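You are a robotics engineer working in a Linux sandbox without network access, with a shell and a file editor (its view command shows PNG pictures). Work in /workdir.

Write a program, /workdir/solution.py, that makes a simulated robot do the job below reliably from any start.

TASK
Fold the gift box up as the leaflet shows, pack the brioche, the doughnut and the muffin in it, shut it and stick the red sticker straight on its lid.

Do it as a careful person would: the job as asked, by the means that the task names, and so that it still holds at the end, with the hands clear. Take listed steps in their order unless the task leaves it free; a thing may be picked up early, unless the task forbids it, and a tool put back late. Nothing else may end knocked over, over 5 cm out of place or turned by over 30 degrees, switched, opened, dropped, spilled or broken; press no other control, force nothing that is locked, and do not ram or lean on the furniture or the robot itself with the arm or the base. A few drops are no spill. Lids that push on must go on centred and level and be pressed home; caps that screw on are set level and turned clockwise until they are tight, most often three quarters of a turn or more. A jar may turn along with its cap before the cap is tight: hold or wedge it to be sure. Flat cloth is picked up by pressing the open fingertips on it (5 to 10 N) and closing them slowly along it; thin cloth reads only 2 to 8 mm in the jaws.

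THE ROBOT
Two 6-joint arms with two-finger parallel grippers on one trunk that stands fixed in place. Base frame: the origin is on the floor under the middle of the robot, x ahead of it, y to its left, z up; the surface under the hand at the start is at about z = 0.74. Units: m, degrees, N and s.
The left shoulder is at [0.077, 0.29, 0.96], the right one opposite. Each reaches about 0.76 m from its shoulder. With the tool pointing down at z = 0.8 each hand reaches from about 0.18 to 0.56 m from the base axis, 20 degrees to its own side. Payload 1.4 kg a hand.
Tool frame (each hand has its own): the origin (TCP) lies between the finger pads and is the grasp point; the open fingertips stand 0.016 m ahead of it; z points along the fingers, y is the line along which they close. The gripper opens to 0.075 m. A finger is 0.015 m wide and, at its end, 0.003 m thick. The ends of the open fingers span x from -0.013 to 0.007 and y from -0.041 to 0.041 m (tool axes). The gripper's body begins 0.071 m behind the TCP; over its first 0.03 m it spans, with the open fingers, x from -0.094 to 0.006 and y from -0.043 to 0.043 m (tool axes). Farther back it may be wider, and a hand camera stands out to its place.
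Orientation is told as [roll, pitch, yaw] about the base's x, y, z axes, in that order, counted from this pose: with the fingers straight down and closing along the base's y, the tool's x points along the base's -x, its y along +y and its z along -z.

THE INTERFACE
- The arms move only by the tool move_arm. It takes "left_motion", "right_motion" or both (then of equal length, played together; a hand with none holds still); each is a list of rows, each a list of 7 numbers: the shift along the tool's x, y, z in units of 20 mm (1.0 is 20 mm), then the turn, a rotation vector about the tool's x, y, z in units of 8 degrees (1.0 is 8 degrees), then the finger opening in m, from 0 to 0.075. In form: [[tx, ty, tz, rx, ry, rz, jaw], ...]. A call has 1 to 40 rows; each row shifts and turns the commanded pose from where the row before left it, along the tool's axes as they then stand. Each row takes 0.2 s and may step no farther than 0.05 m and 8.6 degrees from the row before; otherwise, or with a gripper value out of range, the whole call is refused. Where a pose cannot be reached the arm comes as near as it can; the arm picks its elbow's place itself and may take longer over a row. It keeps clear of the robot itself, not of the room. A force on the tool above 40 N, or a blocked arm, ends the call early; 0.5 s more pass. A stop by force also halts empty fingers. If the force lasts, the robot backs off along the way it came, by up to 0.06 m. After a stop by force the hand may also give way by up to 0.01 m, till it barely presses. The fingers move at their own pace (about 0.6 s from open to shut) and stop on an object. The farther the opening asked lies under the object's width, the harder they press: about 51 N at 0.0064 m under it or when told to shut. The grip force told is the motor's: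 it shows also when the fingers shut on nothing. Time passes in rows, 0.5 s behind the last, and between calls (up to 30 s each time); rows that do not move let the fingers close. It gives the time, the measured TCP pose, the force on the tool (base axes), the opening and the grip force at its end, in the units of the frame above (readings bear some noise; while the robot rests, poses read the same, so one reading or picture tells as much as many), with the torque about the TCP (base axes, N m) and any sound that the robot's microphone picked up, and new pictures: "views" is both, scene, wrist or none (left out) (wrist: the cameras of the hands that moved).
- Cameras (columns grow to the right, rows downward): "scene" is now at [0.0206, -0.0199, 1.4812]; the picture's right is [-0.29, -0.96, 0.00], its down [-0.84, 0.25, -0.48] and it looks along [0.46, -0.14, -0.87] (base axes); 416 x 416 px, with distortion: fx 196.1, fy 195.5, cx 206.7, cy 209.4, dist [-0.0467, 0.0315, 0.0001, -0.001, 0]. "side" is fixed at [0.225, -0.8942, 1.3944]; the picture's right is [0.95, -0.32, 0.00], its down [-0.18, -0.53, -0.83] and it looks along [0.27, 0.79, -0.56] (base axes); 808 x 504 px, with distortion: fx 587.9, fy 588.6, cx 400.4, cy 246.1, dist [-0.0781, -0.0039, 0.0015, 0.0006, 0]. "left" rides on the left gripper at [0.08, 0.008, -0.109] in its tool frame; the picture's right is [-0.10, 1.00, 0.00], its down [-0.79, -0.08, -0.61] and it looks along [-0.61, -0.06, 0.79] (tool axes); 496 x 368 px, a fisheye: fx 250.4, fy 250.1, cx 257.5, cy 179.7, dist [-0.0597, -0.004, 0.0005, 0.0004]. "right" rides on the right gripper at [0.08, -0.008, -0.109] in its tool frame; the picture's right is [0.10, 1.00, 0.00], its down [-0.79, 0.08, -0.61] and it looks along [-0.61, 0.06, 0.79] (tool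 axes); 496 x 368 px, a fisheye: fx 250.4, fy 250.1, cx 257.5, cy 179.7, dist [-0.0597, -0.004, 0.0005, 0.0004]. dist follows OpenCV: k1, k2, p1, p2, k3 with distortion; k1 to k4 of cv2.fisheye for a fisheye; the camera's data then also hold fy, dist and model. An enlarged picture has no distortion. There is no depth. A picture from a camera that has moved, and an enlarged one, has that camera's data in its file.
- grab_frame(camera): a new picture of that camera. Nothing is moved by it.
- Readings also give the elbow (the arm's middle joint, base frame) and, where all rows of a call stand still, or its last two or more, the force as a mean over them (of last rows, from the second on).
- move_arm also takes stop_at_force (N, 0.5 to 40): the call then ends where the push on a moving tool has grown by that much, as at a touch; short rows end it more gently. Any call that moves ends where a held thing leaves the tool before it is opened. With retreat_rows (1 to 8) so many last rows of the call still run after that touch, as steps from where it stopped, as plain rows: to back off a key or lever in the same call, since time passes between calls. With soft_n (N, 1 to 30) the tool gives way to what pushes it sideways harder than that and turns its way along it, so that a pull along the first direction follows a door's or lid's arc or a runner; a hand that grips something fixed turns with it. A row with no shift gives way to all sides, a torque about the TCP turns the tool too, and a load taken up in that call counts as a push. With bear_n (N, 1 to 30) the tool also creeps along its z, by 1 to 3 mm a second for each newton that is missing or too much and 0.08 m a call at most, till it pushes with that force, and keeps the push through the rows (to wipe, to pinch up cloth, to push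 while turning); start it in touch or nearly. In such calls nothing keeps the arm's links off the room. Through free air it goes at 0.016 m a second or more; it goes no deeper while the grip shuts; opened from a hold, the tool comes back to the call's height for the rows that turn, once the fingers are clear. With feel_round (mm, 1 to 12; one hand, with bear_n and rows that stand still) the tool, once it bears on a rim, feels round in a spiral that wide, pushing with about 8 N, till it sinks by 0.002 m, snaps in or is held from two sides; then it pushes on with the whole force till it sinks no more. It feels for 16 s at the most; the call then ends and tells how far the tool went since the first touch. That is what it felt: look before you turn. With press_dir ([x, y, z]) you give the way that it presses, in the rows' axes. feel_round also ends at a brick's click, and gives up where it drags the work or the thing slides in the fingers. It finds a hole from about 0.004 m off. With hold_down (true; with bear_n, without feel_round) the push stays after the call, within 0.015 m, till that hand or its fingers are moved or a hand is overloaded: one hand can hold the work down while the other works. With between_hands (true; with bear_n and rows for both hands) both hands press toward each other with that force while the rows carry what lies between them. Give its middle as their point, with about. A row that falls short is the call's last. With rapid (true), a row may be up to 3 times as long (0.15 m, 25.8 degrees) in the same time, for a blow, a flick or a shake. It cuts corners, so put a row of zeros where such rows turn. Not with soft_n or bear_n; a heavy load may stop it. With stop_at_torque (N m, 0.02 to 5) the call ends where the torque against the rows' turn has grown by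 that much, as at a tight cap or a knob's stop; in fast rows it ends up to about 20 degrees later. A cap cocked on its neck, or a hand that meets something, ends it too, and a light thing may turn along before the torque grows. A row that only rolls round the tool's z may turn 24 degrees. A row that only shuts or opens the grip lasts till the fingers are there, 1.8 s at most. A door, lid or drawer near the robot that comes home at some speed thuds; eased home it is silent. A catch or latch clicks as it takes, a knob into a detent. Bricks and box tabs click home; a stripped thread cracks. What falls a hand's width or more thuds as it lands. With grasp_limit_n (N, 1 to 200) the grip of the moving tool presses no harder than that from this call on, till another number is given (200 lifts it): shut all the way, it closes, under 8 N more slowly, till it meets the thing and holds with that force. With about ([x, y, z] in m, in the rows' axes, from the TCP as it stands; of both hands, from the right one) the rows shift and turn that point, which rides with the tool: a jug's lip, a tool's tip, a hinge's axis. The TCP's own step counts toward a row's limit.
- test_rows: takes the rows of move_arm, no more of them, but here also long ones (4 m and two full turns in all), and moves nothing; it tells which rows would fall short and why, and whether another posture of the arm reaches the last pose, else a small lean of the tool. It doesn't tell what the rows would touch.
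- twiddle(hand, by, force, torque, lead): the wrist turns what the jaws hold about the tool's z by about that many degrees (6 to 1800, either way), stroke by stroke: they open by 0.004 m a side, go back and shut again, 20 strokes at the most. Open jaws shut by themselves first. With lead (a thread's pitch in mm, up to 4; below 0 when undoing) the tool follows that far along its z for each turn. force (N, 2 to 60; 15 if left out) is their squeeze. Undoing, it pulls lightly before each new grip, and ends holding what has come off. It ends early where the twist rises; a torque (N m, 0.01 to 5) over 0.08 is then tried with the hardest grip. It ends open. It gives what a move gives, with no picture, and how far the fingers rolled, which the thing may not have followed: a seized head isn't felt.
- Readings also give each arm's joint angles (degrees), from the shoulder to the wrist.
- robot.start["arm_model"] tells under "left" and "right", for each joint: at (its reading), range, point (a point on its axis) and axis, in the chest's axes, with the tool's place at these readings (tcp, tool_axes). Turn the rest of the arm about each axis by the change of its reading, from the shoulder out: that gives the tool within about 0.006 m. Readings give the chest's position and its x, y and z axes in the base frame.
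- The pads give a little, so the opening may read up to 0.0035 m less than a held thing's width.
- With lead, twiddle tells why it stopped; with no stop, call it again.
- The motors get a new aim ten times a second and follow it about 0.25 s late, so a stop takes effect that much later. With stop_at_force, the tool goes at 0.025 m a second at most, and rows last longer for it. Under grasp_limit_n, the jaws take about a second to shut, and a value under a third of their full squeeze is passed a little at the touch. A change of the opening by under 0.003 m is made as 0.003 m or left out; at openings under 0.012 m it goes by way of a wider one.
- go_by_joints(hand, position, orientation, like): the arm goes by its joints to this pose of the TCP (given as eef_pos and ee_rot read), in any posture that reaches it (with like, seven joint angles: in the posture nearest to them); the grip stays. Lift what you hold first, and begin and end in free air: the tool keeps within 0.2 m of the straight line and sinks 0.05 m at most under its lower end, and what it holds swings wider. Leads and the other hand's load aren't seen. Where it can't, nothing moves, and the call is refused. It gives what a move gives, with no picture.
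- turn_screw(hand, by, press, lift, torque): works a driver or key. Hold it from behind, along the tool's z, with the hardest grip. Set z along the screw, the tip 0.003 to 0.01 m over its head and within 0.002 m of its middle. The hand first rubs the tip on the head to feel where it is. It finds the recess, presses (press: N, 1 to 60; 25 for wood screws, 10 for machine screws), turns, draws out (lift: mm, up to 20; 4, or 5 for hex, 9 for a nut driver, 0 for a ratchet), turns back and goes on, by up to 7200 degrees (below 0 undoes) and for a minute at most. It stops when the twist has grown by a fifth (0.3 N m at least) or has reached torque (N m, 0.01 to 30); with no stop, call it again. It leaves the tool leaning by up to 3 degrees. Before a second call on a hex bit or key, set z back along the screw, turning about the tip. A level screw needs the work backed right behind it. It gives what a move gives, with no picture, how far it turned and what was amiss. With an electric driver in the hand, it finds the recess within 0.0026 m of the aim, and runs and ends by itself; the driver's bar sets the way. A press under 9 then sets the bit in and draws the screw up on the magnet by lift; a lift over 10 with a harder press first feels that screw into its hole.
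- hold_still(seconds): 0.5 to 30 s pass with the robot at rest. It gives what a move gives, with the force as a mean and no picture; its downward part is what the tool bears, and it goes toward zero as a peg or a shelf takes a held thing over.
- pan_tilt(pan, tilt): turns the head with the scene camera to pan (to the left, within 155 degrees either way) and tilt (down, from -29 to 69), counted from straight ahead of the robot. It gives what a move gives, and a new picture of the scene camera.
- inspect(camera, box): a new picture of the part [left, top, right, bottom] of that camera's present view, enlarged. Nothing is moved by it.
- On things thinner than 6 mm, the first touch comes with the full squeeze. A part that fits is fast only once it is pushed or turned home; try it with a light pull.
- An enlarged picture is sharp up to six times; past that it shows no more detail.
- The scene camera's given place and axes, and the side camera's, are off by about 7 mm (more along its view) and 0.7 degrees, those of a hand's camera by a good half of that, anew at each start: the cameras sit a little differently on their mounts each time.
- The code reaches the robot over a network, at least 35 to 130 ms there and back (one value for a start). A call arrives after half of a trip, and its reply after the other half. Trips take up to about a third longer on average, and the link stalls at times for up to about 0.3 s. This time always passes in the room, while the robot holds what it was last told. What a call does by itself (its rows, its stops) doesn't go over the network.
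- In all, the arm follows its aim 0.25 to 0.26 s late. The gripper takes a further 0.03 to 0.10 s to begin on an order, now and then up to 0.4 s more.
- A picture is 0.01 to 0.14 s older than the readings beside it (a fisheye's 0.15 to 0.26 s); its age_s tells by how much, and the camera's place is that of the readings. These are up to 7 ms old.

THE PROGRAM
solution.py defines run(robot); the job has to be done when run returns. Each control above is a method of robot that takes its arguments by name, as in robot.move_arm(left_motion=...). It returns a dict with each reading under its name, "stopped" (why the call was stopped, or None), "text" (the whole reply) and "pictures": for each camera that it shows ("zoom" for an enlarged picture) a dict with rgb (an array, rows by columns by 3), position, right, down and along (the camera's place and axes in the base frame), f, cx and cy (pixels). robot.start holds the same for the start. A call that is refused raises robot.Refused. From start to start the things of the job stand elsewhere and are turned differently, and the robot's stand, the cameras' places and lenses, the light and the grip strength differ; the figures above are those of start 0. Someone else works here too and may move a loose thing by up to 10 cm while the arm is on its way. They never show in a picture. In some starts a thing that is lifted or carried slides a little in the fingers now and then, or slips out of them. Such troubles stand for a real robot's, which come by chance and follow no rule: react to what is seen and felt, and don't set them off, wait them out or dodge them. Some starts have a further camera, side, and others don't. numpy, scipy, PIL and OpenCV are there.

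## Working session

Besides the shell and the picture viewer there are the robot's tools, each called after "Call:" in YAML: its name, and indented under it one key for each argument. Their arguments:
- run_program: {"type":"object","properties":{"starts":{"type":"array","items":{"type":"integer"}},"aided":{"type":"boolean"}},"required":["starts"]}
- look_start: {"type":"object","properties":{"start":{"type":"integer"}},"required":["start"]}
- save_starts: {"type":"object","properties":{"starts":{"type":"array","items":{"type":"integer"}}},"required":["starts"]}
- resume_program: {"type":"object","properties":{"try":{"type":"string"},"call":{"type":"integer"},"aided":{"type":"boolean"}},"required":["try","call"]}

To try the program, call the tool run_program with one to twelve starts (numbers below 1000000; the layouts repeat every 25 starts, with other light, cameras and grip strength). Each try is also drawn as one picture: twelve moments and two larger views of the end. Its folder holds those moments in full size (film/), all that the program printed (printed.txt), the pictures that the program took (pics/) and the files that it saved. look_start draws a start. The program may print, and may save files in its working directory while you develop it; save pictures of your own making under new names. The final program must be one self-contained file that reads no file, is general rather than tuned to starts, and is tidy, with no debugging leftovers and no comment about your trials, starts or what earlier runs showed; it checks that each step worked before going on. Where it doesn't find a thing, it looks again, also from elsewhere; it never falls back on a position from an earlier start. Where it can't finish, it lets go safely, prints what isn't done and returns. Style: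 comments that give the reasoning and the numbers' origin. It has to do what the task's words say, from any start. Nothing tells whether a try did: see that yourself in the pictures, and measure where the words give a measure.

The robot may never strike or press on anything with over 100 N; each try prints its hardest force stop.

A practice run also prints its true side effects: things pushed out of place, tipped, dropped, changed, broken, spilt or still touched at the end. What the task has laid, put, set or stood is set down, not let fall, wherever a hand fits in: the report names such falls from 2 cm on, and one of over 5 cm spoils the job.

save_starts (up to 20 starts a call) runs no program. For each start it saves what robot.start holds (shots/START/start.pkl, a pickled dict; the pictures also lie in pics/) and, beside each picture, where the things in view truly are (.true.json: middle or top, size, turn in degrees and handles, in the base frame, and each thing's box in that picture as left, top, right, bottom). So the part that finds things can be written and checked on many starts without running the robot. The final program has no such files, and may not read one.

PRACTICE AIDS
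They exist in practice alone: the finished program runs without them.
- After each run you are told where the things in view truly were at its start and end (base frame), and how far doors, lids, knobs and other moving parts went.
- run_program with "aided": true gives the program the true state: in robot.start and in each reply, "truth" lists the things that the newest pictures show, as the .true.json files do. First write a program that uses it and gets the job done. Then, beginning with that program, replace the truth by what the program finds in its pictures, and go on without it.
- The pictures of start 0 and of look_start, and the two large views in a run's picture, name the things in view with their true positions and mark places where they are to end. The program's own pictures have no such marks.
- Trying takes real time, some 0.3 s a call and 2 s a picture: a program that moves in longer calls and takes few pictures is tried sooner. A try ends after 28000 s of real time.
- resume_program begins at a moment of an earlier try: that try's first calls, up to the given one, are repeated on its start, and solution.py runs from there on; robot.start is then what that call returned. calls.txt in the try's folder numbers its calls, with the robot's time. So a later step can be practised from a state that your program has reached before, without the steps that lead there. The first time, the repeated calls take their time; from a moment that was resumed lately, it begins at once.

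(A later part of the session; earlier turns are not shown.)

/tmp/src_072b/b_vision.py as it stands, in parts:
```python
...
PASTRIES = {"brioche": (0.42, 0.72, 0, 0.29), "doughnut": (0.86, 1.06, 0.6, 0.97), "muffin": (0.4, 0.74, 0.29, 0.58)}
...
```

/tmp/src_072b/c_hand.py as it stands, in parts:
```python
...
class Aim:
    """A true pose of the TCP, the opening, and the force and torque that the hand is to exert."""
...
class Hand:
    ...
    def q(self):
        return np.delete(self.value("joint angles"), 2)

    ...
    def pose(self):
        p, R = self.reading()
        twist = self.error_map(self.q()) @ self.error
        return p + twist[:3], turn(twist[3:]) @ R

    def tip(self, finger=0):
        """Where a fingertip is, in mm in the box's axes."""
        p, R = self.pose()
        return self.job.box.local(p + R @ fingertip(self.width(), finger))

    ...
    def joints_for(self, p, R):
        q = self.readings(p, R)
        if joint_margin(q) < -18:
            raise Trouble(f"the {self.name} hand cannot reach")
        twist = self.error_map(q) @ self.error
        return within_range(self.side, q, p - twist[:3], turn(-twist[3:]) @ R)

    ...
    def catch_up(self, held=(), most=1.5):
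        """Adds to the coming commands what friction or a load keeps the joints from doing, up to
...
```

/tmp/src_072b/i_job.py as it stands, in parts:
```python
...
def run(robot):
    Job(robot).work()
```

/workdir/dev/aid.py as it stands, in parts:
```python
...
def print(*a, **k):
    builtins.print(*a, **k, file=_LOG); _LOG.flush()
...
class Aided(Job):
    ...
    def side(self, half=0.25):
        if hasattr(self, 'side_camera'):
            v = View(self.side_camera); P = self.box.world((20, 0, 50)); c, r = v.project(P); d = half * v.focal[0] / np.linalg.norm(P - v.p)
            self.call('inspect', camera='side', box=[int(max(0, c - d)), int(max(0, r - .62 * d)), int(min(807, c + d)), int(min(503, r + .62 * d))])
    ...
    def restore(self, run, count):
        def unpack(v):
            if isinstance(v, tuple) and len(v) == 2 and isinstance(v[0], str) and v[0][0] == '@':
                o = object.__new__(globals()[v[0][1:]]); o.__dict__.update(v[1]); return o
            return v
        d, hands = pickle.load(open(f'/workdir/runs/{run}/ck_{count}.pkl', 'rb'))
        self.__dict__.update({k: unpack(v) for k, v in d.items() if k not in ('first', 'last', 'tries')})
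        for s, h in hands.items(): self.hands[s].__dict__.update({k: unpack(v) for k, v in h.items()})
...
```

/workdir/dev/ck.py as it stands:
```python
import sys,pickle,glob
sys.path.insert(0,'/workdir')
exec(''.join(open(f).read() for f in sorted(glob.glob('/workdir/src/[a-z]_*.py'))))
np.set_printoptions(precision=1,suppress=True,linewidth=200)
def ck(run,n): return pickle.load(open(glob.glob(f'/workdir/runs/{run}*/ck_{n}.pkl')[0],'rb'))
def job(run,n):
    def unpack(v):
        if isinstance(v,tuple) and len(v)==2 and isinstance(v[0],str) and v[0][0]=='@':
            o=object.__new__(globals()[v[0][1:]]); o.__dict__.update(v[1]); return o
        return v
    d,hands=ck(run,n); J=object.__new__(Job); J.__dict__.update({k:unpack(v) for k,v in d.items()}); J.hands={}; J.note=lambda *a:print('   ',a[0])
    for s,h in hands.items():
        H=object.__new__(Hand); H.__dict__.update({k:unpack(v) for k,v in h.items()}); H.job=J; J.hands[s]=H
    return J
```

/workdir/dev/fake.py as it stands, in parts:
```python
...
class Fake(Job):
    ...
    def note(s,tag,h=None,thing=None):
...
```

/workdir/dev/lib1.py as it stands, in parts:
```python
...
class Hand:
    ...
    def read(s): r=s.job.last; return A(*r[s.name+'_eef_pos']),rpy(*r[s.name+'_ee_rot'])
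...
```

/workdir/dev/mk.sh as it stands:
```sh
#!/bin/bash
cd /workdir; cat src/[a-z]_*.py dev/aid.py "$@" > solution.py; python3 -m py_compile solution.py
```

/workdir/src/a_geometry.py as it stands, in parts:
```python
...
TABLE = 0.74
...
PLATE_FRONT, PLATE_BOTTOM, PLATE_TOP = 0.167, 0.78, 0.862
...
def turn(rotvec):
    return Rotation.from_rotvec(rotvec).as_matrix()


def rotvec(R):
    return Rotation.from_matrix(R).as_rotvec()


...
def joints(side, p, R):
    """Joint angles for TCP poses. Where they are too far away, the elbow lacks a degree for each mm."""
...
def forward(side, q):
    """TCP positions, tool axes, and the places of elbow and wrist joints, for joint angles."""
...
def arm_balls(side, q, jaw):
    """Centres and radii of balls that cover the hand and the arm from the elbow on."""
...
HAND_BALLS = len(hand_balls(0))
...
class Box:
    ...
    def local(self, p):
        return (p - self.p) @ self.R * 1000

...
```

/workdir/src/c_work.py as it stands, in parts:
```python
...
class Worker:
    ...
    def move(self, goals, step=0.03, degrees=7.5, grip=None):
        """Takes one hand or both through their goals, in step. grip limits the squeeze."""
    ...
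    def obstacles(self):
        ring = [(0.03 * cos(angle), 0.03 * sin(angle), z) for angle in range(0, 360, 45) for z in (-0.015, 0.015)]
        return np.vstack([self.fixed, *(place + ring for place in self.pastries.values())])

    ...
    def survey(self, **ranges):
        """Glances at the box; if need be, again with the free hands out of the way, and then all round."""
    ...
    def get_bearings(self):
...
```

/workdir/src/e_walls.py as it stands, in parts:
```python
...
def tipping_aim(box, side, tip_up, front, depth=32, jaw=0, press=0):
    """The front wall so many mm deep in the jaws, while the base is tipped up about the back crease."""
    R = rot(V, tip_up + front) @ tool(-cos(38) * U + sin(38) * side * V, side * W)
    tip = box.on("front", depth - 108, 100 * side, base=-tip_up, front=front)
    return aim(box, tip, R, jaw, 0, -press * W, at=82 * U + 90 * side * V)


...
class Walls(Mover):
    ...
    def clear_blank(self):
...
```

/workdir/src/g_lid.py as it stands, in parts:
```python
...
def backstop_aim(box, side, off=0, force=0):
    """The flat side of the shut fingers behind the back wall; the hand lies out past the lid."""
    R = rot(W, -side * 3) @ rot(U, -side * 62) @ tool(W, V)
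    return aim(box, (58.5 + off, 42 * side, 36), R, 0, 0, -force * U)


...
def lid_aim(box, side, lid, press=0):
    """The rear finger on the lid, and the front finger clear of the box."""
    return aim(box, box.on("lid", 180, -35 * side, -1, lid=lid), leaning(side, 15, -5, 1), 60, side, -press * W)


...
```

```bash
cd /workdir && cat > /tmp/t2.py <<'E'
exec(open('/workdir/dev/ck.py').read())
import re
def show(run,n,side):
    J=job(run,n); h=J.hands[side]; o=J.hands[-side]; q=joints(side,*h.pose()); c,r=arm_balls(side,q,h.jaw)
    gap=c[:,2]-r-TABLE; on=c[:,0]>J.edge-0.02
    k=HAND_BALLS
    pl=np.linalg.norm(c-np.clip(c,(-1,-.435,PLATE_BOTTOM),(PLATE_FRONT,.435,PLATE_TOP)),axis=1)-r
    co,ro=arm_balls(-side,joints(-side,*o.pose()),o.jaw); ap=np.linalg.norm(c[:,None]-co,axis=-1)-r[:,None]-ro
    fx=cKDTree(J.obstacles()).query(c)[0]-r
    print(run,n,'q',q.round(),'table',(gap[k-6:k+4]*1000).round(),'x',(c[k,0]*1000).round(),'edge',round(J.edge*1000),'plate',round(pl.min()*1000),pl.argmin(),'arm',round(ap.min()*1000),np.unravel_index(ap.argmin(),ap.shape),'fixed',round(fx.min()*1000),fx.argmin())
for d in sorted(glob.glob('/workdir/runs/069_s*')+glob.glob('/workdir/runs/072_s*')):
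    L=open(d+'/log.txt').read().split('\n'); run=d.split('/')[-1]
    for i,l in enumerate(L):
        m=re.match(r'#(\d+) \d+s over err',l)
        if m and 'down err' in ' '.join(L[i-3:i]):
            n=int(m.group(1)); J=job(run,n); side=min((1,-1),key=lambda s:J.hands[s].pose()[0][2])
            print('LEANT' if 'leant' in ' '.join(L[i-3:i]) else '     ',end=' '); show(run,n,side)
show('072_start24',411,1); show('069_start9',409,1); show('072_start9',409,1); print(HAND_BALLS)
E
python3 /tmp/t2.py 2>&1 | sed -E 's/ +/ /g; s/np.int64//g' | cut -c1-210; grep -il 'lean' runs/072_start2/*.txt
```

```text
 069_start0 346 q [ 29. 46. 114. -11. 39. 8.] table [ 70. 83. 97. 68. 57. 29. 112. 129. 123. 155.] x 424.0 edge 308 plate 95 30 arm 438 ((22), (24)) fixed 96 30
LEANT 069_start10 248 q [ 34. 49. 102. 19. 34. -18.] table [ 73. 86. 101. 71. 60. 31. 104. 110. 131. 168.] x 419.0 edge 248 plate 100 30 arm 394 ((13), (2)) fixed 135 27
 069_start14 149 q [ 30. 43. 118. -4. 37. -2.] table [ 69. 83. 97. 68. 57. 29. 108. 121. 125. 159.] x 404.0 edge 253 plate 75 30 arm 438 ((13), (2)) fixed 97 31
 069_start16 141 q [ 31. 42. 121. -8. 37. 1.] table [ 73. 87. 101. 71. 59. 31. 113. 127. 128. 162.] x 392.0 edge 248 plate 65 30 arm 431 ((13), (2)) fixed 105 27
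 069_start21 163 q [ 21. 42. 122. -5. 36. -3.] table [ 70. 83. 97. 69. 58. 30. 107. 120. 126. 160.] x 416.0 edge 313 plate 82 30 arm 481 ((39), (39)) fixed 93 27
 069_start4 202 q [ 38. 47. 111. -3. 36. 1.] table [ 68. 82. 96. 67. 56. 28. 107. 122. 123. 157.] x 391.0 edge 23 plate 69 30 arm 378 ((12), (1)) fixed 46 30
 069_start9 326 q [ 31. 47. 112. -3. 37. 1.] table [ 66. 80. 94. 65. 54. 27. 105. 119. 122. 155.] x 417.0 edge 33 plate 88 30 arm 426 ((13), (2)) fixed 170 27
 072_start12 356 q [ 32. 47. 108. 32. 32. -36.] table [ 67. 81. 94. 67. 56. 29. 89. 85. 125. 162.] x 395.0 edge 178 plate 80 30 arm 428 ((13), (2)) fixed 163 32
 072_start12 417 q [ 32. 48. 108. 32. 33. -36.] table [ 66. 79. 93. 65. 55. 28. 87. 83. 124. 160.] x 395.0 edge 178 plate 80 30 arm 430 ((13), (2)) fixed 161 32
 072_start14 136 q [ 9. 37. 132. -6. 34. -7.] table [ 71. 85. 98. 70. 60. 32. 106. 117. 128. 163.] x 392.0 edge 253 plate 55 30 arm 514 ((39), (39)) fixed 85 27
 072_start16 163 q [ 31. 41. 122. -8. 37. 1.] table [ 76. 90. 104. 74. 63. 34. 116. 131. 131. 165.] x 389.0 edge 248 plate 62 30 arm 431 ((13), (2)) fixed 104 27
 072_start19 198 q [ 31. 52. 96. 15. 34. -10.] table [ 70. 84. 98. 69. 58. 30. 105. 114. 127. 163.] x 454.0 edge 208 plate 127 30 arm 411 ((12), (3)) fixed 32 30
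 072_start19 260 q [ 31. 53. 96. 16. 34. -11.] table [ 67. 81. 95. 66. 55. 27. 101. 110. 125. 160.] x 454.0 edge 208 plate 128 30 arm 413 ((12), (3)) fixed 30 30
 072_start19 322 q [ 31. 53. 95. 16. 34. -11.] table [ 66. 80. 94. 65. 54. 26. 101. 110. 124. 160.] x 455.0 edge 208 plate 128 30 arm 412 ((12), (3)) fixed 30 30
LEANT 072_start20 261 q [ 21. 43. 111. 24. 33. -29.] table [ 84. 98. 112. 81. 70. 41. 111. 112. 143. 180.] x 430.0 edge 203 plate 102 30 arm 480 ((12), (24)) fixed 18 30
 072_start4 208 q [ 38. 46. 111. -3. 37. 1.] table [ 71. 85. 99. 69. 57. 29. 111. 125. 126. 159.] x 390.0 edge 203 plate 69 30 arm 374 ((12), (1)) fixed 48 30
 072_start9 282 q [ 33. 48. 110. -6. 37. 5.] table [ 69. 82. 96. 67. 57. 29. 110. 126. 123. 155.] x 417.0 edge 253 plate 90 30 arm 408 ((13), (2)) fixed 187 27
072_start24 411 q [ 18. 26. 125. 14. 119. 18.] table [122. 143. 165. 125. 114. 86. 172. 180. 195. 231.] x 400.0 edge 338 plate 74 30 arm -3 ((32), (32)) fixed 173 12
069_start9 409 q [ 45. 38. 106. 31. 124. 34.] table [115. 135. 157. 117. 106. 78. 158. 161. 188. 225.] x 352.0 edge 33 plate 43 30 arm -6 ((32), (32)) fixed 231 30
072_start9 409 q [ 32. 26. 132. 6. 122. 17.] table [105. 125. 147. 106. 95. 66. 154. 163. 176. 212.] x 343.0 edge 253 plate 33 30 arm -2 ((32), (32)) fixed 167 5
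31
runs/072_start2/log.txt
```

```bash
cd /workdir && cat > /tmp/t3.py <<'E'
exec(open('/workdir/dev/ck.py').read())
import re
for d in sorted(glob.glob('/workdir/runs/069_s*')+glob.glob('/workdir/runs/072_s*')):
    L=open(d+'/log.txt').read().split('\n'); run=d.split('/')[-1]
    for i,l in enumerate(L):
        m=re.match(r'#(\d+) \d+s down err',l)
        if m:
            n=int(m.group(1)); J=job(run,n); side=min((1,-1),key=lambda s:J.hands[s].pose()[0][2]); h=J.hands[side]; out=[]
            for a,pr in ((88,3),(100,5),(118,6),(136,7)):
                g=tipping_aim(J.box,side,0,a,press=pr); q=h.joints_for(g.p,g.R); c,r=arm_balls(side,q,0); k=HAND_BALLS
                ap=np.linalg.norm(c[:k,None]-c[k+3:],axis=-1)-r[:k,None]-r[k+3:]
                out.append(f"{q[2:].round().astype(int)} {ap.min()*1000:.0f}")
            print('LEANT' if 'leant' in ' '.join(L[i:i+3]) else '     ',run[:3]+'_'+run[9:],*out)
E
python3 /tmp/t3.py | sed -E 's/ +/ /g'
```

```text
 069_0 [125 -10 89 -3] 0 [123 -9 76 -1] 0 [119 -7 57 3] 0 [112 -5 40 7] 0
LEANT 069_10 [134 -16 78 -19] 0 [128 -8 66 -18] 0 [117 4 49 -19] 0 [103 19 34 -21] 0
 069_14 [137 -20 86 -8] 0 [134 -16 72 -7] 0 [127 -11 53 -6] 0 [118 -3 36 -5] 0
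 069_16 [136 -15 86 -9] 0 [134 -12 72 -8] 0 [127 -7 53 -6] 0 [118 0 36 -6] 0
 069_21 [142 -22 87 -5] 0 [140 -19 73 -4] 0 [134 -15 53 -3] 0 [126 -9 36 -3] 0
 069_4 [129 -14 85 -12] 0 [126 -10 72 -10] 0 [119 -5 53 -8] 0 [110 1 36 -6] 0
 069_9 [127 -17 87 -8] 0 [125 -15 73 -6] 0 [120 -13 54 -3] 0 [113 -11 37 1] 0
 072_12 [144 -20 74 -24] 0 [137 -10 62 -25] 0 [123 7 46 -28] 0 [106 28 34 -35] 0
 072_12 [143 -19 74 -23] 0 [136 -9 62 -24] 0 [123 7 46 -27] 0 [106 28 34 -34] 0
 072_14 [146 -19 82 -2] 0 [143 -16 68 -2] 0 [137 -10 48 -2] 0 [127 -2 31 -3] 0
 072_16 [134 -16 86 -8] 0 [132 -13 73 -7] 0 [125 -9 54 -5] 0 [117 -3 36 -4] 0
 072_19 [122 -7 79 -15] 0 [116 -1 66 -14] 0 [106 9 49 -12] 0 [ 93 21 33 -12] 0
 072_19 [121 -7 78 -15] 0 [115 -1 66 -13] 0 [105 9 48 -11] 0 [ 93 21 33 -11] 0
 072_19 [121 -6 78 -14] 0 [116 0 66 -13] 0 [106 10 48 -11] 0 [ 93 21 32 -11] 0
LEANT 072_2 [145 -16 70 -26] 0 [137 -5 58 -27] 0 [122 13 44 -31] 0 [104 36 32 -39] 0
LEANT 072_20 [142 -17 76 -24] 0 [136 -7 64 -25] 0 [123 8 47 -27] 0 [107 27 34 -33] 0
LEANT 072_24 [137 -20 81 -14] 0 [132 -14 68 -13] 0 [123 -4 50 -13] 0 [110 9 34 -15] 0
 072_4 [130 -16 87 -11] 0 [127 -13 73 -9] 0 [121 -8 54 -7] 0 [113 -3 37 -4] 0
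 072_9 [123 -17 90 -7] 0 [122 -16 76 -5] 0 [118 -14 57 -1] 0 [112 -14 39 3] 0
```

```bash
cd /workdir && cat > /tmp/t3.py <<'E'
exec(open('/workdir/dev/ck.py').read())
import re
def seg(c,a,b):
    t=np.clip((c-a)@(b-a)/((b-a)@(b-a)),0,1); return np.linalg.norm(c-a-t[:,None]*(b-a),axis=1)
for d in sorted(glob.glob('/workdir/runs/069_s*')+glob.glob('/workdir/runs/072_s*')):
    L=open(d+'/log.txt').read().split('\n'); run=d.split('/')[-1]
    for i,l in enumerate(L):
        m=re.match(r'#(\d+) \d+s over err',l)
        if m and 'down err' in ' '.join(L[i-4:i]):
            n=int(m.group(1)); J=job(run,n); side=min((1,-1),key=lambda s:J.hands[s].pose()[0][2]); h=J.hands[side]
            q=h.q(); c,r=arm_balls(side,q,0); p,R,(el,kn,wr,back)=forward(side,q); k=HAND_BALLS
            a=(seg(c[:k],el,kn)-r[:k])*1000; b=(seg(c[:k],kn,wr)-r[:k])*1000
            cf=forward(side,joints(side,*h.pose()))[2]
            lean=re.findall(r'up to (\d+)',' '.join(L[i-3:i]))
            print(lean or '     ',run[:3]+'_'+run[9:],side,q.round(),f'fore {a[:28].min():.0f}@{a[:28].argmin()} cam {a[28:].min():.0f} link {b[16:25].min():.0f} cam {b[28:].min():.0f} knuckle',J.box.local(cf[1]).round(),'z',round((cf[1][2]-TABLE)*1000), re.findall(r'F\[.*?\]',l), re.findall(r'back=\d+',l))
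E
python3 /tmp/t3.py | sed -E 's/ +/ /g; s/\. / /g'
```

```text
 069_0 1 [ 27 47 112 -5 39 7.] fore 40@27 cam 106 link 61 cam 63 knuckle [ 72 211 195.] z 195 ['F[-2 -2 5]'] ['back=61']
['8', '7'] 069_10 -1 [ 35 47 103 19 34 -20.] fore 40@27 cam 119 link 61 cam 63 knuckle [ 79 -185 208.] z 208 ['F[-4 0 2]'] ['back=59']
 069_14 -1 [ 28 43 118 -2 35 -6.] fore 40@27 cam 111 link 61 cam 63 knuckle [ 74 -202 199.] z 199 ['F[-1 1 4]'] ['back=58']
 069_16 -1 [ 29 42 118 -0 36 -6.] fore 40@27 cam 112 link 61 cam 63 knuckle [ 72 -203 202.] z 202 ['F[1 1 4]'] ['back=59']
 069_21 1 [ 22 39 126 -9 35 -2.] fore 40@27 cam 110 link 61 cam 63 knuckle [ 75 201 200.] z 200 ['F[0 -1 6]'] ['back=58']
 069_4 1 [ 37 46 110 1 35 -6.] fore 40@27 cam 111 link 61 cam 63 knuckle [ 74 205 197.] z 197 ['F[0 -1 7]'] ['back=54']
 069_9 -1 [ 34 45 113 -11 36 1.] fore 40@27 cam 108 link 61 cam 63 knuckle [ 77 -205 195.] z 195 ['F[2 -1 7]'] ['back=54']
 072_12 -1 [ 33 48 106 29 33 -34.] fore 40@27 cam 125 link 61 cam 63 knuckle [ 93 -172 202.] z 202 ['F[1 1 8]'] ['back=23']
 072_12 -1 [ 33 48 106 28 33 -33.] fore 40@27 cam 124 link 61 cam 63 knuckle [ 94 -174 200.] z 200 ['F[1 -1 7]'] ['back=35']
 072_14 1 [ 8 40 127 -2 30 -1.] fore 40@27 cam 107 link 61 cam 63 knuckle [ 76 198 203.] z 203 ['F[1 -2 7]'] ['back=53']
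 072_16 -1 [ 29 43 118 -3 36 -3.] fore 40@27 cam 110 link 61 cam 63 knuckle [ 71 -206 205.] z 205 ['F[1 0 7]'] ['back=58']
 072_19 1 [ 30 54 94 20 32 -10.] fore 40@27 cam 113 link 61 cam 63 knuckle [ 76 196 203.] z 203 ['F[0 -1 6]'] ['back=18']
 072_19 1 [ 30 54 93 20 32 -10.] fore 40@27 cam 113 link 61 cam 63 knuckle [ 77 195 200.] z 200 ['F[1 0 8]'] ['back=20']
 072_19 1 [ 30 54 93 21 32 -11.] fore 40@27 cam 113 link 61 cam 63 knuckle [ 78 194 200.] z 200 ['F[1 1 7]'] ['back=22']
['18', '18', '17'] 072_2 -1 [ 31 46 104 38 31 -37.] fore 40@27 cam 126 link 61 cam 63 knuckle [ 94 -173 225.] z 225 ['F[-9 0 6]'] ['back=67']
['5', '5'] 072_20 1 [ 21 45 108 28 34 -32.] fore 40@27 cam 124 link 61 cam 63 knuckle [ 86 178 220.] z 220 ['F[-3 -2 2]'] ['back=52']
['8', '8', '8'] 072_24 -1 [ 13 45 111 9 34 -14.] fore 40@27 cam 116 link 61 cam 63 knuckle [ 77 -188 206.] z 206 ['F[1 2 6]'] ['back=54']
 072_4 1 [ 38 45 113 -4 36 -4.] fore 40@27 cam 111 link 61 cam 63 knuckle [ 72 204 199.] z 199 ['F[-1 -2 6]'] ['back=58']
 072_9 -1 [ 36 46 112 -15 38 5.] fore 40@27 cam 107 link 61 cam 63 knuckle [ 77 -209 195.] z 195 ['F[1 1 6]'] ['back=58']
```

```bash
cd /workdir && cat > dev/x1.py <<'E'
def experiment(j, L, R):
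    if j.state['clock'] < 1:
        j.get_bearings(); j.survey(); j.clear_blank()
        for n in PASTRIES: j.note('end', L, n)
        return
    j.restore('072_start16', 505); box = j.box; hand, other, side = R, L, -1
    hand.catch_up(most=3); other.catch_up(); other.lag = np.zeros(6)
    j.side(.15); a, b = hand.goal, lid_aim(box, side, 72, 2)
    for k in np.linspace(0, 1, 6)[1:]:
        g = Aim(a.p + k * (b.p - a.p), a.R @ turn(k * rotvec(a.R.T @ b.R)), a.jaw + k * (b.jaw - a.jaw), a.wrench + k * (b.wrench - a.wrench))
        j.move({hand: [g], other: [backstop_aim(box, 1, 2)]}); j.note(f'{k:.1f} {hand.tip(1)} {hand.tip(-1)}', hand); j.side(.15)
    for lid, p in ((76, 2.5), (80, 3), (85, 4), (90, 6)):
        hand.move(lid_aim(box, side, lid, p), step=.008); j.note(f'{lid} {hand.tip(1)} {hand.tip(-1)}', hand); j.side(.15)
E
dev/mk.sh dev/x1.py
```

```text
(no output)
```

Call:
run_program:
  starts: [9,22,23,24]
  aided: true

```text
start 9: the program ran to its end; ended at 102 s after 67 calls; force stops 0; side effects: none; picture: runs/073_start9/film.png
truly, at the start (base frame, m): gift box middle [0.466, 0.171, 0.741], turned -139.0 degrees; brioche middle [0.345, 0.345, 0.757]; gift box inside top [0.468, 0.168, 0.742], turned -139.0 degrees; doughnut middle [0.436, 0.346, 0.758]; muffin middle [0.524, 0.338, 0.76]; red sticker middle [0.467, -0.347, 0.815], turned -61.0 degrees; gift box front wall middle [0.414, 0.231, 0.741], turned to 0.0 degrees (shut 90.0, open 0.0); gift box right front ear middle [0.311, 0.141, 0.741], turned to -0.0 degrees (shut 90.0, open 0.0); gift box left front ear middle [0.518, 0.319, 0.741], turned to 1.1 degrees (shut 90.0, open 0.0); label feeder middle [0.509, -0.324, 0.777], turned -61.0 degrees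; cocoa bun packet middle [0.405, -0.59, 0.819], turned -90.0 degrees; gift box right outer wall middle [0.357, 0.077, 0.741], turned to 0.0 degrees (shut 90.0, open 0.0); gift box left outer wall middle [0.575, 0.265, 0.741], turned to 0.0 degrees (shut 90.0, open 0.0); green label clip middle [0.31, -0.645, 0.777], turned -90.0 degrees; sugared bun packet middle [0.495, -0.59, 0.819], turned -85.0 degrees; gift box right wall top middle [0.334, 0.057, 0.741], turned to 0.0 degrees (shut 90.0, open 0.0)
truly, at the end (base frame, m): gift box middle [0.466, 0.171, 0.741], turned -139.0 degrees; brioche middle [0.345, 0.345, 0.757]; gift box inside top [0.468, 0.167, 0.742], turned -139.0 degrees; doughnut middle [0.436, 0.346, 0.758]; muffin middle [0.551, 0.376, 0.756]; red sticker middle [0.467, -0.347, 0.815], turned -61.0 degrees; cocoa bun packet middle [0.405, -0.59, 0.819], turned -90.0 degrees; label feeder middle [0.509, -0.324, 0.777], turned -61.0 degrees; green label clip middle [0.31, -0.645, 0.777], turned -90.0 degrees; sugared bun packet middle [0.495, -0.59, 0.819], turned -85.0 degrees; gift box front wall middle [0.414, 0.231, 0.741], turned to 0.6 degrees (shut 90.0, open 0.0); gift box left front ear middle [0.518, 0.319, 0.741], turned to 0.5 degrees (shut 90.0, open 0.0); gift box right front ear middle [0.311, 0.141, 0.741], turned to -0.0 degrees (shut 90.0, open 0.0); red label clip middle [0.31, -0.721, 0.777], turned -90.0 degrees; golden bun packet middle [0.585, -0.59, 0.819], turned -87.0 degrees; gift box left outer wall middle [0.575, 0.264, 0.741], turned to 0.0 degrees (shut 90.0, open 0.0)
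truly, parts that move: gift box front wall turns from 90 (shut) to 0 (open) degrees: 0 at the start, 0 to 0.8 on the way, 0.6 at the end; gift box right front ear turns from 90 (shut) to 0 (open) degrees: -0 at the start, -0 to -0 on the way, -0 at the end; gift box left front ear turns from 90 (shut) to 0 (open) degrees: 1.1 at the start, 0 to 1.1 on the way, 0.5 at the end; gift box right outer wall turns from 90 (shut) to 0 (open) degrees: 0 at the start, 0 to 0 on the way, 0 at the end; gift box left outer wall turns from 90 (shut) to 0 (open) degrees: 0 at the start, 0 to 0 on the way, 0 at the end; gift box right wall top turns from 90 (shut) to 0 (open) degrees: 0 at the start, 0 to 0 on the way, -0 at the end; gift box left wall top turns from 90 (shut) to 0 (open) degrees: -0 at the start, -0 to -0 on the way, -0 at the end; gift box left inner wall turns from 90 (shut) to 0 (open) degrees: -0 at the start, -0 to -0 on the way, -0 at the end

start 22: the program ran to its end; ended at 243 s after 156 calls; force stops 0; side effects: none; picture: runs/073_start22/film.png
truly, at the start (base frame, m): gift box middle [0.377, 0.016, 0.741], turned -90.0 degrees; brioche middle [0.395, 0.245, 0.757]; gift box inside top [0.381, 0.016, 0.742], turned -90.0 degrees; doughnut middle [0.486, 0.246, 0.758]; muffin middle [0.575, 0.242, 0.758]; red sticker middle [0.497, -0.392, 0.815], turned -74.0 degrees; gift box left wall top middle [0.376, 0.19, 0.741], turned to 0.0 degrees (shut 90.0, open 0.0); gift box left inner wall middle [0.376, 0.22, 0.741], turned to 0.0 degrees (shut 90.0, open 0.0); gift box left outer wall middle [0.376, 0.16, 0.741], turned to 0.0 degrees (shut 90.0, open 0.0); gift box left front ear middle [0.298, 0.152, 0.741], turned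 to -0.0 degrees (shut 90.0, open 0.0); gift box left back ear middle [0.454, 0.152, 0.741], turned to 0.0 degrees (shut 90.0, open 0.0); gift box front wall middle [0.297, 0.015, 0.741], turned to -0.0 degrees (shut 90.0, open 0.0); gift box left lid wing middle [0.536, 0.145, 0.741], turned to 0.0 degrees (shut 90.0, open 0.0); gift box back wall middle [0.457, 0.016, 0.741], turned to -0.0 degrees (shut 90.0, open 0.0); label feeder middle [0.543, -0.379, 0.777], turned -74.0 degrees; cocoa bun packet middle [0.455, -0.69, 0.819], turned -90.0 degrees
truly, at the end (base frame, m): gift box middle [0.379, 0.06, 0.741], turned -92.0 degrees; brioche middle [0.416, 0.29, 0.756]; gift box inside top [0.383, 0.06, 0.742], turned -92.0 degrees; doughnut middle [0.486, 0.246, 0.758]; muffin middle [0.575, 0.242, 0.758]; red sticker middle [0.497, -0.392, 0.815], turned -74.0 degrees; gift box left inner wall middle [0.388, 0.264, 0.742], turned to -0.3 degrees (shut 90.0, open 0.0); gift box left wall top middle [0.386, 0.234, 0.742], turned to -0.2 degrees (shut 90.0, open 0.0); gift box left front ear middle [0.306, 0.199, 0.741], turned to 0.0 degrees (shut 90.0, open 0.0); label feeder middle [0.543, -0.379, 0.777], turned -74.0 degrees; gift box left outer wall middle [0.385, 0.204, 0.741], turned to 0.6 degrees (shut 90.0, open 0.0); gift box right inner wall middle [0.37, -0.144, 0.741], turned to 0.2 degrees (shut 90.0, open 0.0); cocoa bun packet middle [0.455, -0.69, 0.819], turned -90.0 degrees; gift box left back ear middle [0.463, 0.193, 0.741], turned to 0.0 degrees (shut 90.0, open 0.0); gift box right wall top middle [0.372, -0.114, 0.741], turned to -0.2 degrees (shut 90.0, open 0.0); green label clip middle [0.36, -0.745, 0.777], turned -90.0 degrees
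truly, parts that move: gift box left wall top turns from 90 (shut) to 0 (open) degrees: 0 at the start, -3.7 to 1 on the way, -0.2 at the end; gift box left inner wall turns from 90 (shut) to 0 (open) degrees: 0 at the start, -4.8 to 0.9 on the way, -0.3 at the end; gift box left outer wall turns from 90 (shut) to 0 (open) degrees: 0 at the start, 0 to 4.2 on the way, 0.6 at the end; gift box left front ear turns from 90 (shut) to 0 (open) degrees: -0 at the start, -0 to 0.1 on the way, 0 at the end; gift box left back ear turns from 90 (shut) to 0 (open) degrees: 0 at the start, 0 to 0 on the way, 0 at the end; gift box front wall turns from 90 (shut) to 0 (open) degrees: -0 at the start, -0 to -0 on the way, -0 at the end; gift box left lid wing turns from 90 (shut) to 0 (open) degrees: 0 at the start, 0 to 0.1 on the way, 0.1 at the end; gift box back wall turns from 90 (shut) to 0 (open) degrees: -0 at the start, -0 to -0 on the way, -0 at the end

start 23: the program ran to its end; ended at 184 s after 112 calls; force stops 0; side effects: none; picture: runs/073_start23/film.png
truly, at the start (base frame, m): gift box middle [0.417, 0.08, 0.741], turned 55.0 degrees; brioche middle [0.293, 0.292, 0.759]; gift box inside top [0.414, 0.082, 0.742], turned 55.0 degrees; doughnut middle [0.383, 0.293, 0.761]; muffin middle [0.475, 0.292, 0.758]; red sticker middle [0.348, -0.281, 0.815], turned -97.0 degrees; gift box right lid wing middle [0.36, 0.277, 0.741], turned to -0.4 degrees (shut 90.0, open 0.0); gift box lid middle [0.288, 0.171, 0.741], turned to 0.1 degrees (shut 90.0, open 0.0); label feeder middle [0.396, -0.286, 0.777], turned -97.0 degrees; gift box tuck flap middle [0.226, 0.215, 0.742], turned to -0.0 degrees (shut 90.0, open 0.0); gift box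 back wall middle [0.352, 0.126, 0.741], turned to 0.2 degrees (shut 90.0, open 0.0); gift box right back ear middle [0.432, 0.236, 0.741], turned to -0.0 degrees (shut 90.0, open 0.0); gift box right outer wall middle [0.5, 0.197, 0.741], turned to -0.0 degrees (shut 90.0, open 0.0); gift box right wall top middle [0.518, 0.222, 0.741], turned to -0.0 degrees (shut 90.0, open 0.0); gift box left lid wing middle [0.213, 0.067, 0.741], turned to -0.0 degrees (shut 90.0, open 0.0); cocoa bun packet middle [0.355, -0.64, 0.819], turned -90.0 degrees
truly, at the end (base frame, m): gift box middle [0.419, 0.079, 0.741], turned 55.0 degrees; brioche middle [0.364, 0.357, 0.756]; gift box inside top [0.415, 0.082, 0.742], turned 55.0 degrees; doughnut middle [0.423, 0.32, 0.755]; muffin middle [0.475, 0.292, 0.758]; red sticker middle [0.348, -0.281, 0.815], turned -97.0 degrees; label feeder middle [0.396, -0.286, 0.777], turned -97.0 degrees; gift box right lid wing middle [0.362, 0.277, 0.741], turned to 0.3 degrees (shut 90.0, open 0.0); cocoa bun packet middle [0.355, -0.64, 0.819], turned -90.0 degrees; gift box tuck flap middle [0.227, 0.215, 0.741], turned to 1.0 degrees (shut 90.0, open 0.0); sugared bun packet middle [0.445, -0.64, 0.819], turned -85.0 degrees; gift box right back ear middle [0.434, 0.236, 0.741], turned to 0.1 degrees (shut 90.0, open 0.0); gift box lid middle [0.289, 0.171, 0.741], turned to 0.0 degrees (shut 90.0, open 0.0); green label clip middle [0.26, -0.695, 0.777], turned -90.0 degrees; golden bun packet middle [0.535, -0.64, 0.819], turned -87.0 degrees; gift box right inner wall middle [0.537, 0.246, 0.741], turned to 0.0 degrees (shut 90.0, open 0.0)
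truly, parts that move: gift box right lid wing turns from 90 (shut) to 0 (open) degrees: -0.4 at the start, -0.4 to 1.5 on the way, 0.3 at the end; gift box lid turns from 90 (shut) to 0 (open) degrees: 0.1 at the start, 0 to 0.2 on the way, 0 at the end; gift box tuck flap turns from 90 (shut) to 0 (open) degrees: -0 at the start, -0 to 2.2 on the way, 1 at the end; gift box back wall turns from 90 (shut) to 0 (open) degrees: 0.2 at the start, -0.1 to 0.2 on the way, -0 at the end; gift box right back ear turns from 90 (shut) to 0 (open) degrees: -0 at the start, -0 to 0.1 on the way, 0.1 at the end; gift box right outer wall turns from 90 (shut) to 0 (open) degrees: -0 at the start, -0 to -0 on the way, 0 at the end; gift box right wall top turns from 90 (shut) to 0 (open) degrees: -0 at the start, -0 to -0 on the way, 0 at the end; gift box left lid wing turns from 90 (shut) to 0 (open) degrees: -0 at the start, -0 to 0.1 on the way, 0.1 at the end

start 24: the program ran to its end; ended at 215 s after 130 calls; force stops 0; side effects: none; picture: runs/073_start24/film.png
truly, at the start (base frame, m): gift box middle [0.465, -0.012, 0.741], turned -96.0 degrees; brioche middle [0.445, 0.195, 0.757]; gift box inside top [0.469, -0.013, 0.742], turned -96.0 degrees; doughnut middle [0.536, 0.196, 0.758]; muffin middle [0.625, 0.192, 0.758]; red sticker middle [0.569, -0.365, 0.815], turned -104.0 degrees; gift box left front ear middle [0.4, 0.131, 0.741], turned to -0.0 degrees (shut 90.0, open 0.0); gift box front wall middle [0.386, -0.005, 0.741], turned to 0.0 degrees (shut 90.0, open 0.0); gift box left outer wall middle [0.479, 0.131, 0.741], turned to 0.0 degrees (shut 90.0, open 0.0); gift box left wall top middle [0.482, 0.161, 0.741], turned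 to 0.0 degrees (shut 90.0, open 0.0); gift box left inner wall middle [0.485, 0.191, 0.741], turned to 0.0 degrees (shut 90.0, open 0.0); gift box left back ear middle [0.556, 0.116, 0.741], turned to 0.0 degrees (shut 90.0, open 0.0); gift box right inner wall middle [0.445, -0.216, 0.741], turned to 0.0 degrees (shut 90.0, open 0.0); gift box back wall middle [0.545, -0.02, 0.741], turned to -0.0 degrees (shut 90.0, open 0.0); gift box right front ear middle [0.374, -0.14, 0.741], turned to -0.0 degrees (shut 90.0, open 0.0); gift box right wall top middle [0.448, -0.186, 0.741], turned to 0.0 degrees (shut 90.0, open 0.0)
truly, at the end (base frame, m): gift box middle [0.462, -0.007, 0.741], turned -95.0 degrees; brioche middle [0.415, 0.226, 0.754]; gift box inside top [0.466, -0.008, 0.742], turned -95.0 degrees; doughnut middle [0.573, 0.224, 0.756]; muffin middle [0.626, 0.193, 0.758]; red sticker middle [0.569, -0.365, 0.815], turned -104.0 degrees; gift box right inner wall middle [0.444, -0.211, 0.741], turned to 0.0 degrees (shut 90.0, open 0.0); gift box left inner wall middle [0.48, 0.196, 0.742], turned to 1.0 degrees (shut 90.0, open 0.0); gift box right wall top middle [0.447, -0.181, 0.741], turned to 0.0 degrees (shut 90.0, open 0.0); gift box left front ear middle [0.396, 0.135, 0.741], turned to 0.1 degrees (shut 90.0, open 0.0); gift box right front ear middle [0.372, -0.136, 0.741], turned to 0.0 degrees (shut 90.0, open 0.0); label feeder middle [0.615, -0.377, 0.777], turned -104.0 degrees; gift box left wall top middle [0.478, 0.166, 0.741], turned to 0.9 degrees (shut 90.0, open 0.0); gift box right outer wall middle [0.45, -0.151, 0.741], turned to 0.0 degrees (shut 90.0, open 0.0); gift box left outer wall middle [0.475, 0.136, 0.741], turned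 to 0.1 degrees (shut 90.0, open 0.0); cocoa bun packet middle [0.505, -0.74, 0.819], turned -90.0 degrees
truly, parts that move: gift box left front ear turns from 90 (shut) to 0 (open) degrees: -0 at the start, -0 to 0.1 on the way, 0.1 at the end; gift box front wall turns from 90 (shut) to 0 (open) degrees: 0 at the start, 0 to 0.1 on the way, 0.1 at the end; gift box left outer wall turns from 90 (shut) to 0 (open) degrees: 0 at the start, 0 to 3 on the way, 0.1 at the end; gift box left wall top turns from 90 (shut) to 0 (open) degrees: 0 at the start, -1.9 to 0.9 on the way, 0.9 at the end; gift box left inner wall turns from 90 (shut) to 0 (open) degrees: 0 at the start, -2.5 to 1 on the way, 1 at the end; gift box left back ear turns from 90 (shut) to 0 (open) degrees: 0 at the start, 0 to 0 on the way, 0 at the end; gift box right inner wall turns from 90 (shut) to 0 (open) degrees: 0 at the start, 0 to 0 on the way, 0 at the end; gift box back wall turns from 90 (shut) to 0 (open) degrees: -0 at the start, -0 to 0.3 on the way, 0 at the end
```

Call:
resume_program:
  try: "072_start16"
  call: 505
  aided: true

```text
start 16: the program ran to its end; ended at 832 s after 19 calls; force stops 0; side effects: gift box back is still touched; gift box lid is still touched; picture: runs/074_start16/film.png
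truly, at the start (base frame, m): gift box middle [0.356, 0.003, 0.741], turned -102.0 degrees; brioche middle [0.345, 0.345, 0.757]; gift box inside top [0.36, 0.003, 0.742], turned -102.0 degrees; doughnut middle [0.436, 0.346, 0.758]; muffin middle [0.525, 0.342, 0.758]; red sticker middle [0.307, -0.347, 0.815], turned -66.0 degrees; label feeder middle [0.351, -0.328, 0.777], turned -66.0 degrees; cocoa bun packet middle [0.405, -0.59, 0.819], turned -90.0 degrees; gift box left inner wall middle [0.397, 0.203, 0.741], turned to 0.0 degrees (shut 90.0, open 0.0); gift box left wall top middle [0.391, 0.174, 0.741], turned to 0.0 degrees (shut 90.0, open 0.0); gift box left front ear middle [0.307, 0.153, 0.741], turned to -0.0 degrees (shut 90.0, open 0.0); gift box left outer wall middle [0.385, 0.144, 0.741], turned to 0.0 degrees (shut 90.0, open 0.0); green label clip middle [0.31, -0.645, 0.777], turned -90.0 degrees; gift box right inner wall middle [0.314, -0.196, 0.741], turned to 0.0 degrees (shut 90.0, open 0.0); sugared bun packet middle [0.495, -0.59, 0.819], turned -85.0 degrees; gift box right wall top middle [0.32, -0.167, 0.741], turned to 0.0 degrees (shut 90.0, open 0.0)
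truly, at the end (base frame, m): gift box middle [0.355, -0.049, 0.741], turned -94.0 degrees; brioche middle [0.341, -0.123, 0.759]; gift box inside top [0.359, -0.049, 0.742], turned -94.0 degrees; doughnut middle [0.37, -0.062, 0.76]; muffin middle [0.365, -0.007, 0.76]; red sticker middle [0.307, -0.347, 0.815], turned -66.0 degrees; gift box tuck flap middle [0.291, -0.044, 0.78], turned to 60.4 degrees (shut 90.0, open 0.0); gift box lid middle [0.355, -0.049, 0.799], turned to 86.2 degrees (shut 90.0, open 0.0); gift box front wall middle [0.303, -0.045, 0.769], turned to 90.6 degrees (shut 90.0, open 0.0); gift box back wall middle [0.406, -0.052, 0.769], turned to 91.4 degrees (shut 90.0, open 0.0); gift box left back ear middle [0.392, 0.063, 0.767], turned to 89.5 degrees (shut 90.0, open 0.0); gift box left lid wing middle [0.36, 0.057, 0.779], turned to 95.3 degrees (shut 90.0, open 0.0); gift box left inner wall middle [0.363, 0.062, 0.769], turned to 84.4 degrees (shut 90.0, open 0.0); gift box left wall top middle [0.363, 0.065, 0.797], turned to 95.6 degrees (shut 90.0, open 0.0); gift box left outer wall middle [0.363, 0.067, 0.769], turned to 89.6 degrees (shut 90.0, open 0.0); gift box left front ear middle [0.334, 0.067, 0.767], turned to 89.5 degrees (shut 90.0, open 0.0)
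truly, parts that move: gift box left inner wall turns from 90 (shut) to 0 (open) degrees: 0 at the start, 0 to 107.8 on the way, 84.4 at the end; gift box left wall top turns from 90 (shut) to 0 (open) degrees: 0 at the start, -0.1 to 103.6 on the way, 95.6 at the end; gift box left front ear turns from 90 (shut) to 0 (open) degrees: -0 at the start, -0.2 to 163 on the way, 89.5 at the end; gift box left outer wall turns from 90 (shut) to 0 (open) degrees: 0 at the start, 0 to 90.5 on the way, 89.6 at the end; gift box right inner wall turns from 90 (shut) to 0 (open) degrees: 0 at the start, -0.1 to 111.4 on the way, 93.4 at the end; gift box right wall top turns from 90 (shut) to 0 (open) degrees: 0 at the start, -0.1 to 87.2 on the way, 85.9 at the end; gift box right outer wall turns from 90 (shut) to 0 (open) degrees: 0 at the start, -7.1 to 91.1 on the way, 89.5 at the end; gift box right back ear turns from 90 (shut) to 0 (open) degrees: 0 at the start, -1.5 to 155.8 on the way, 89.5 at the end
```

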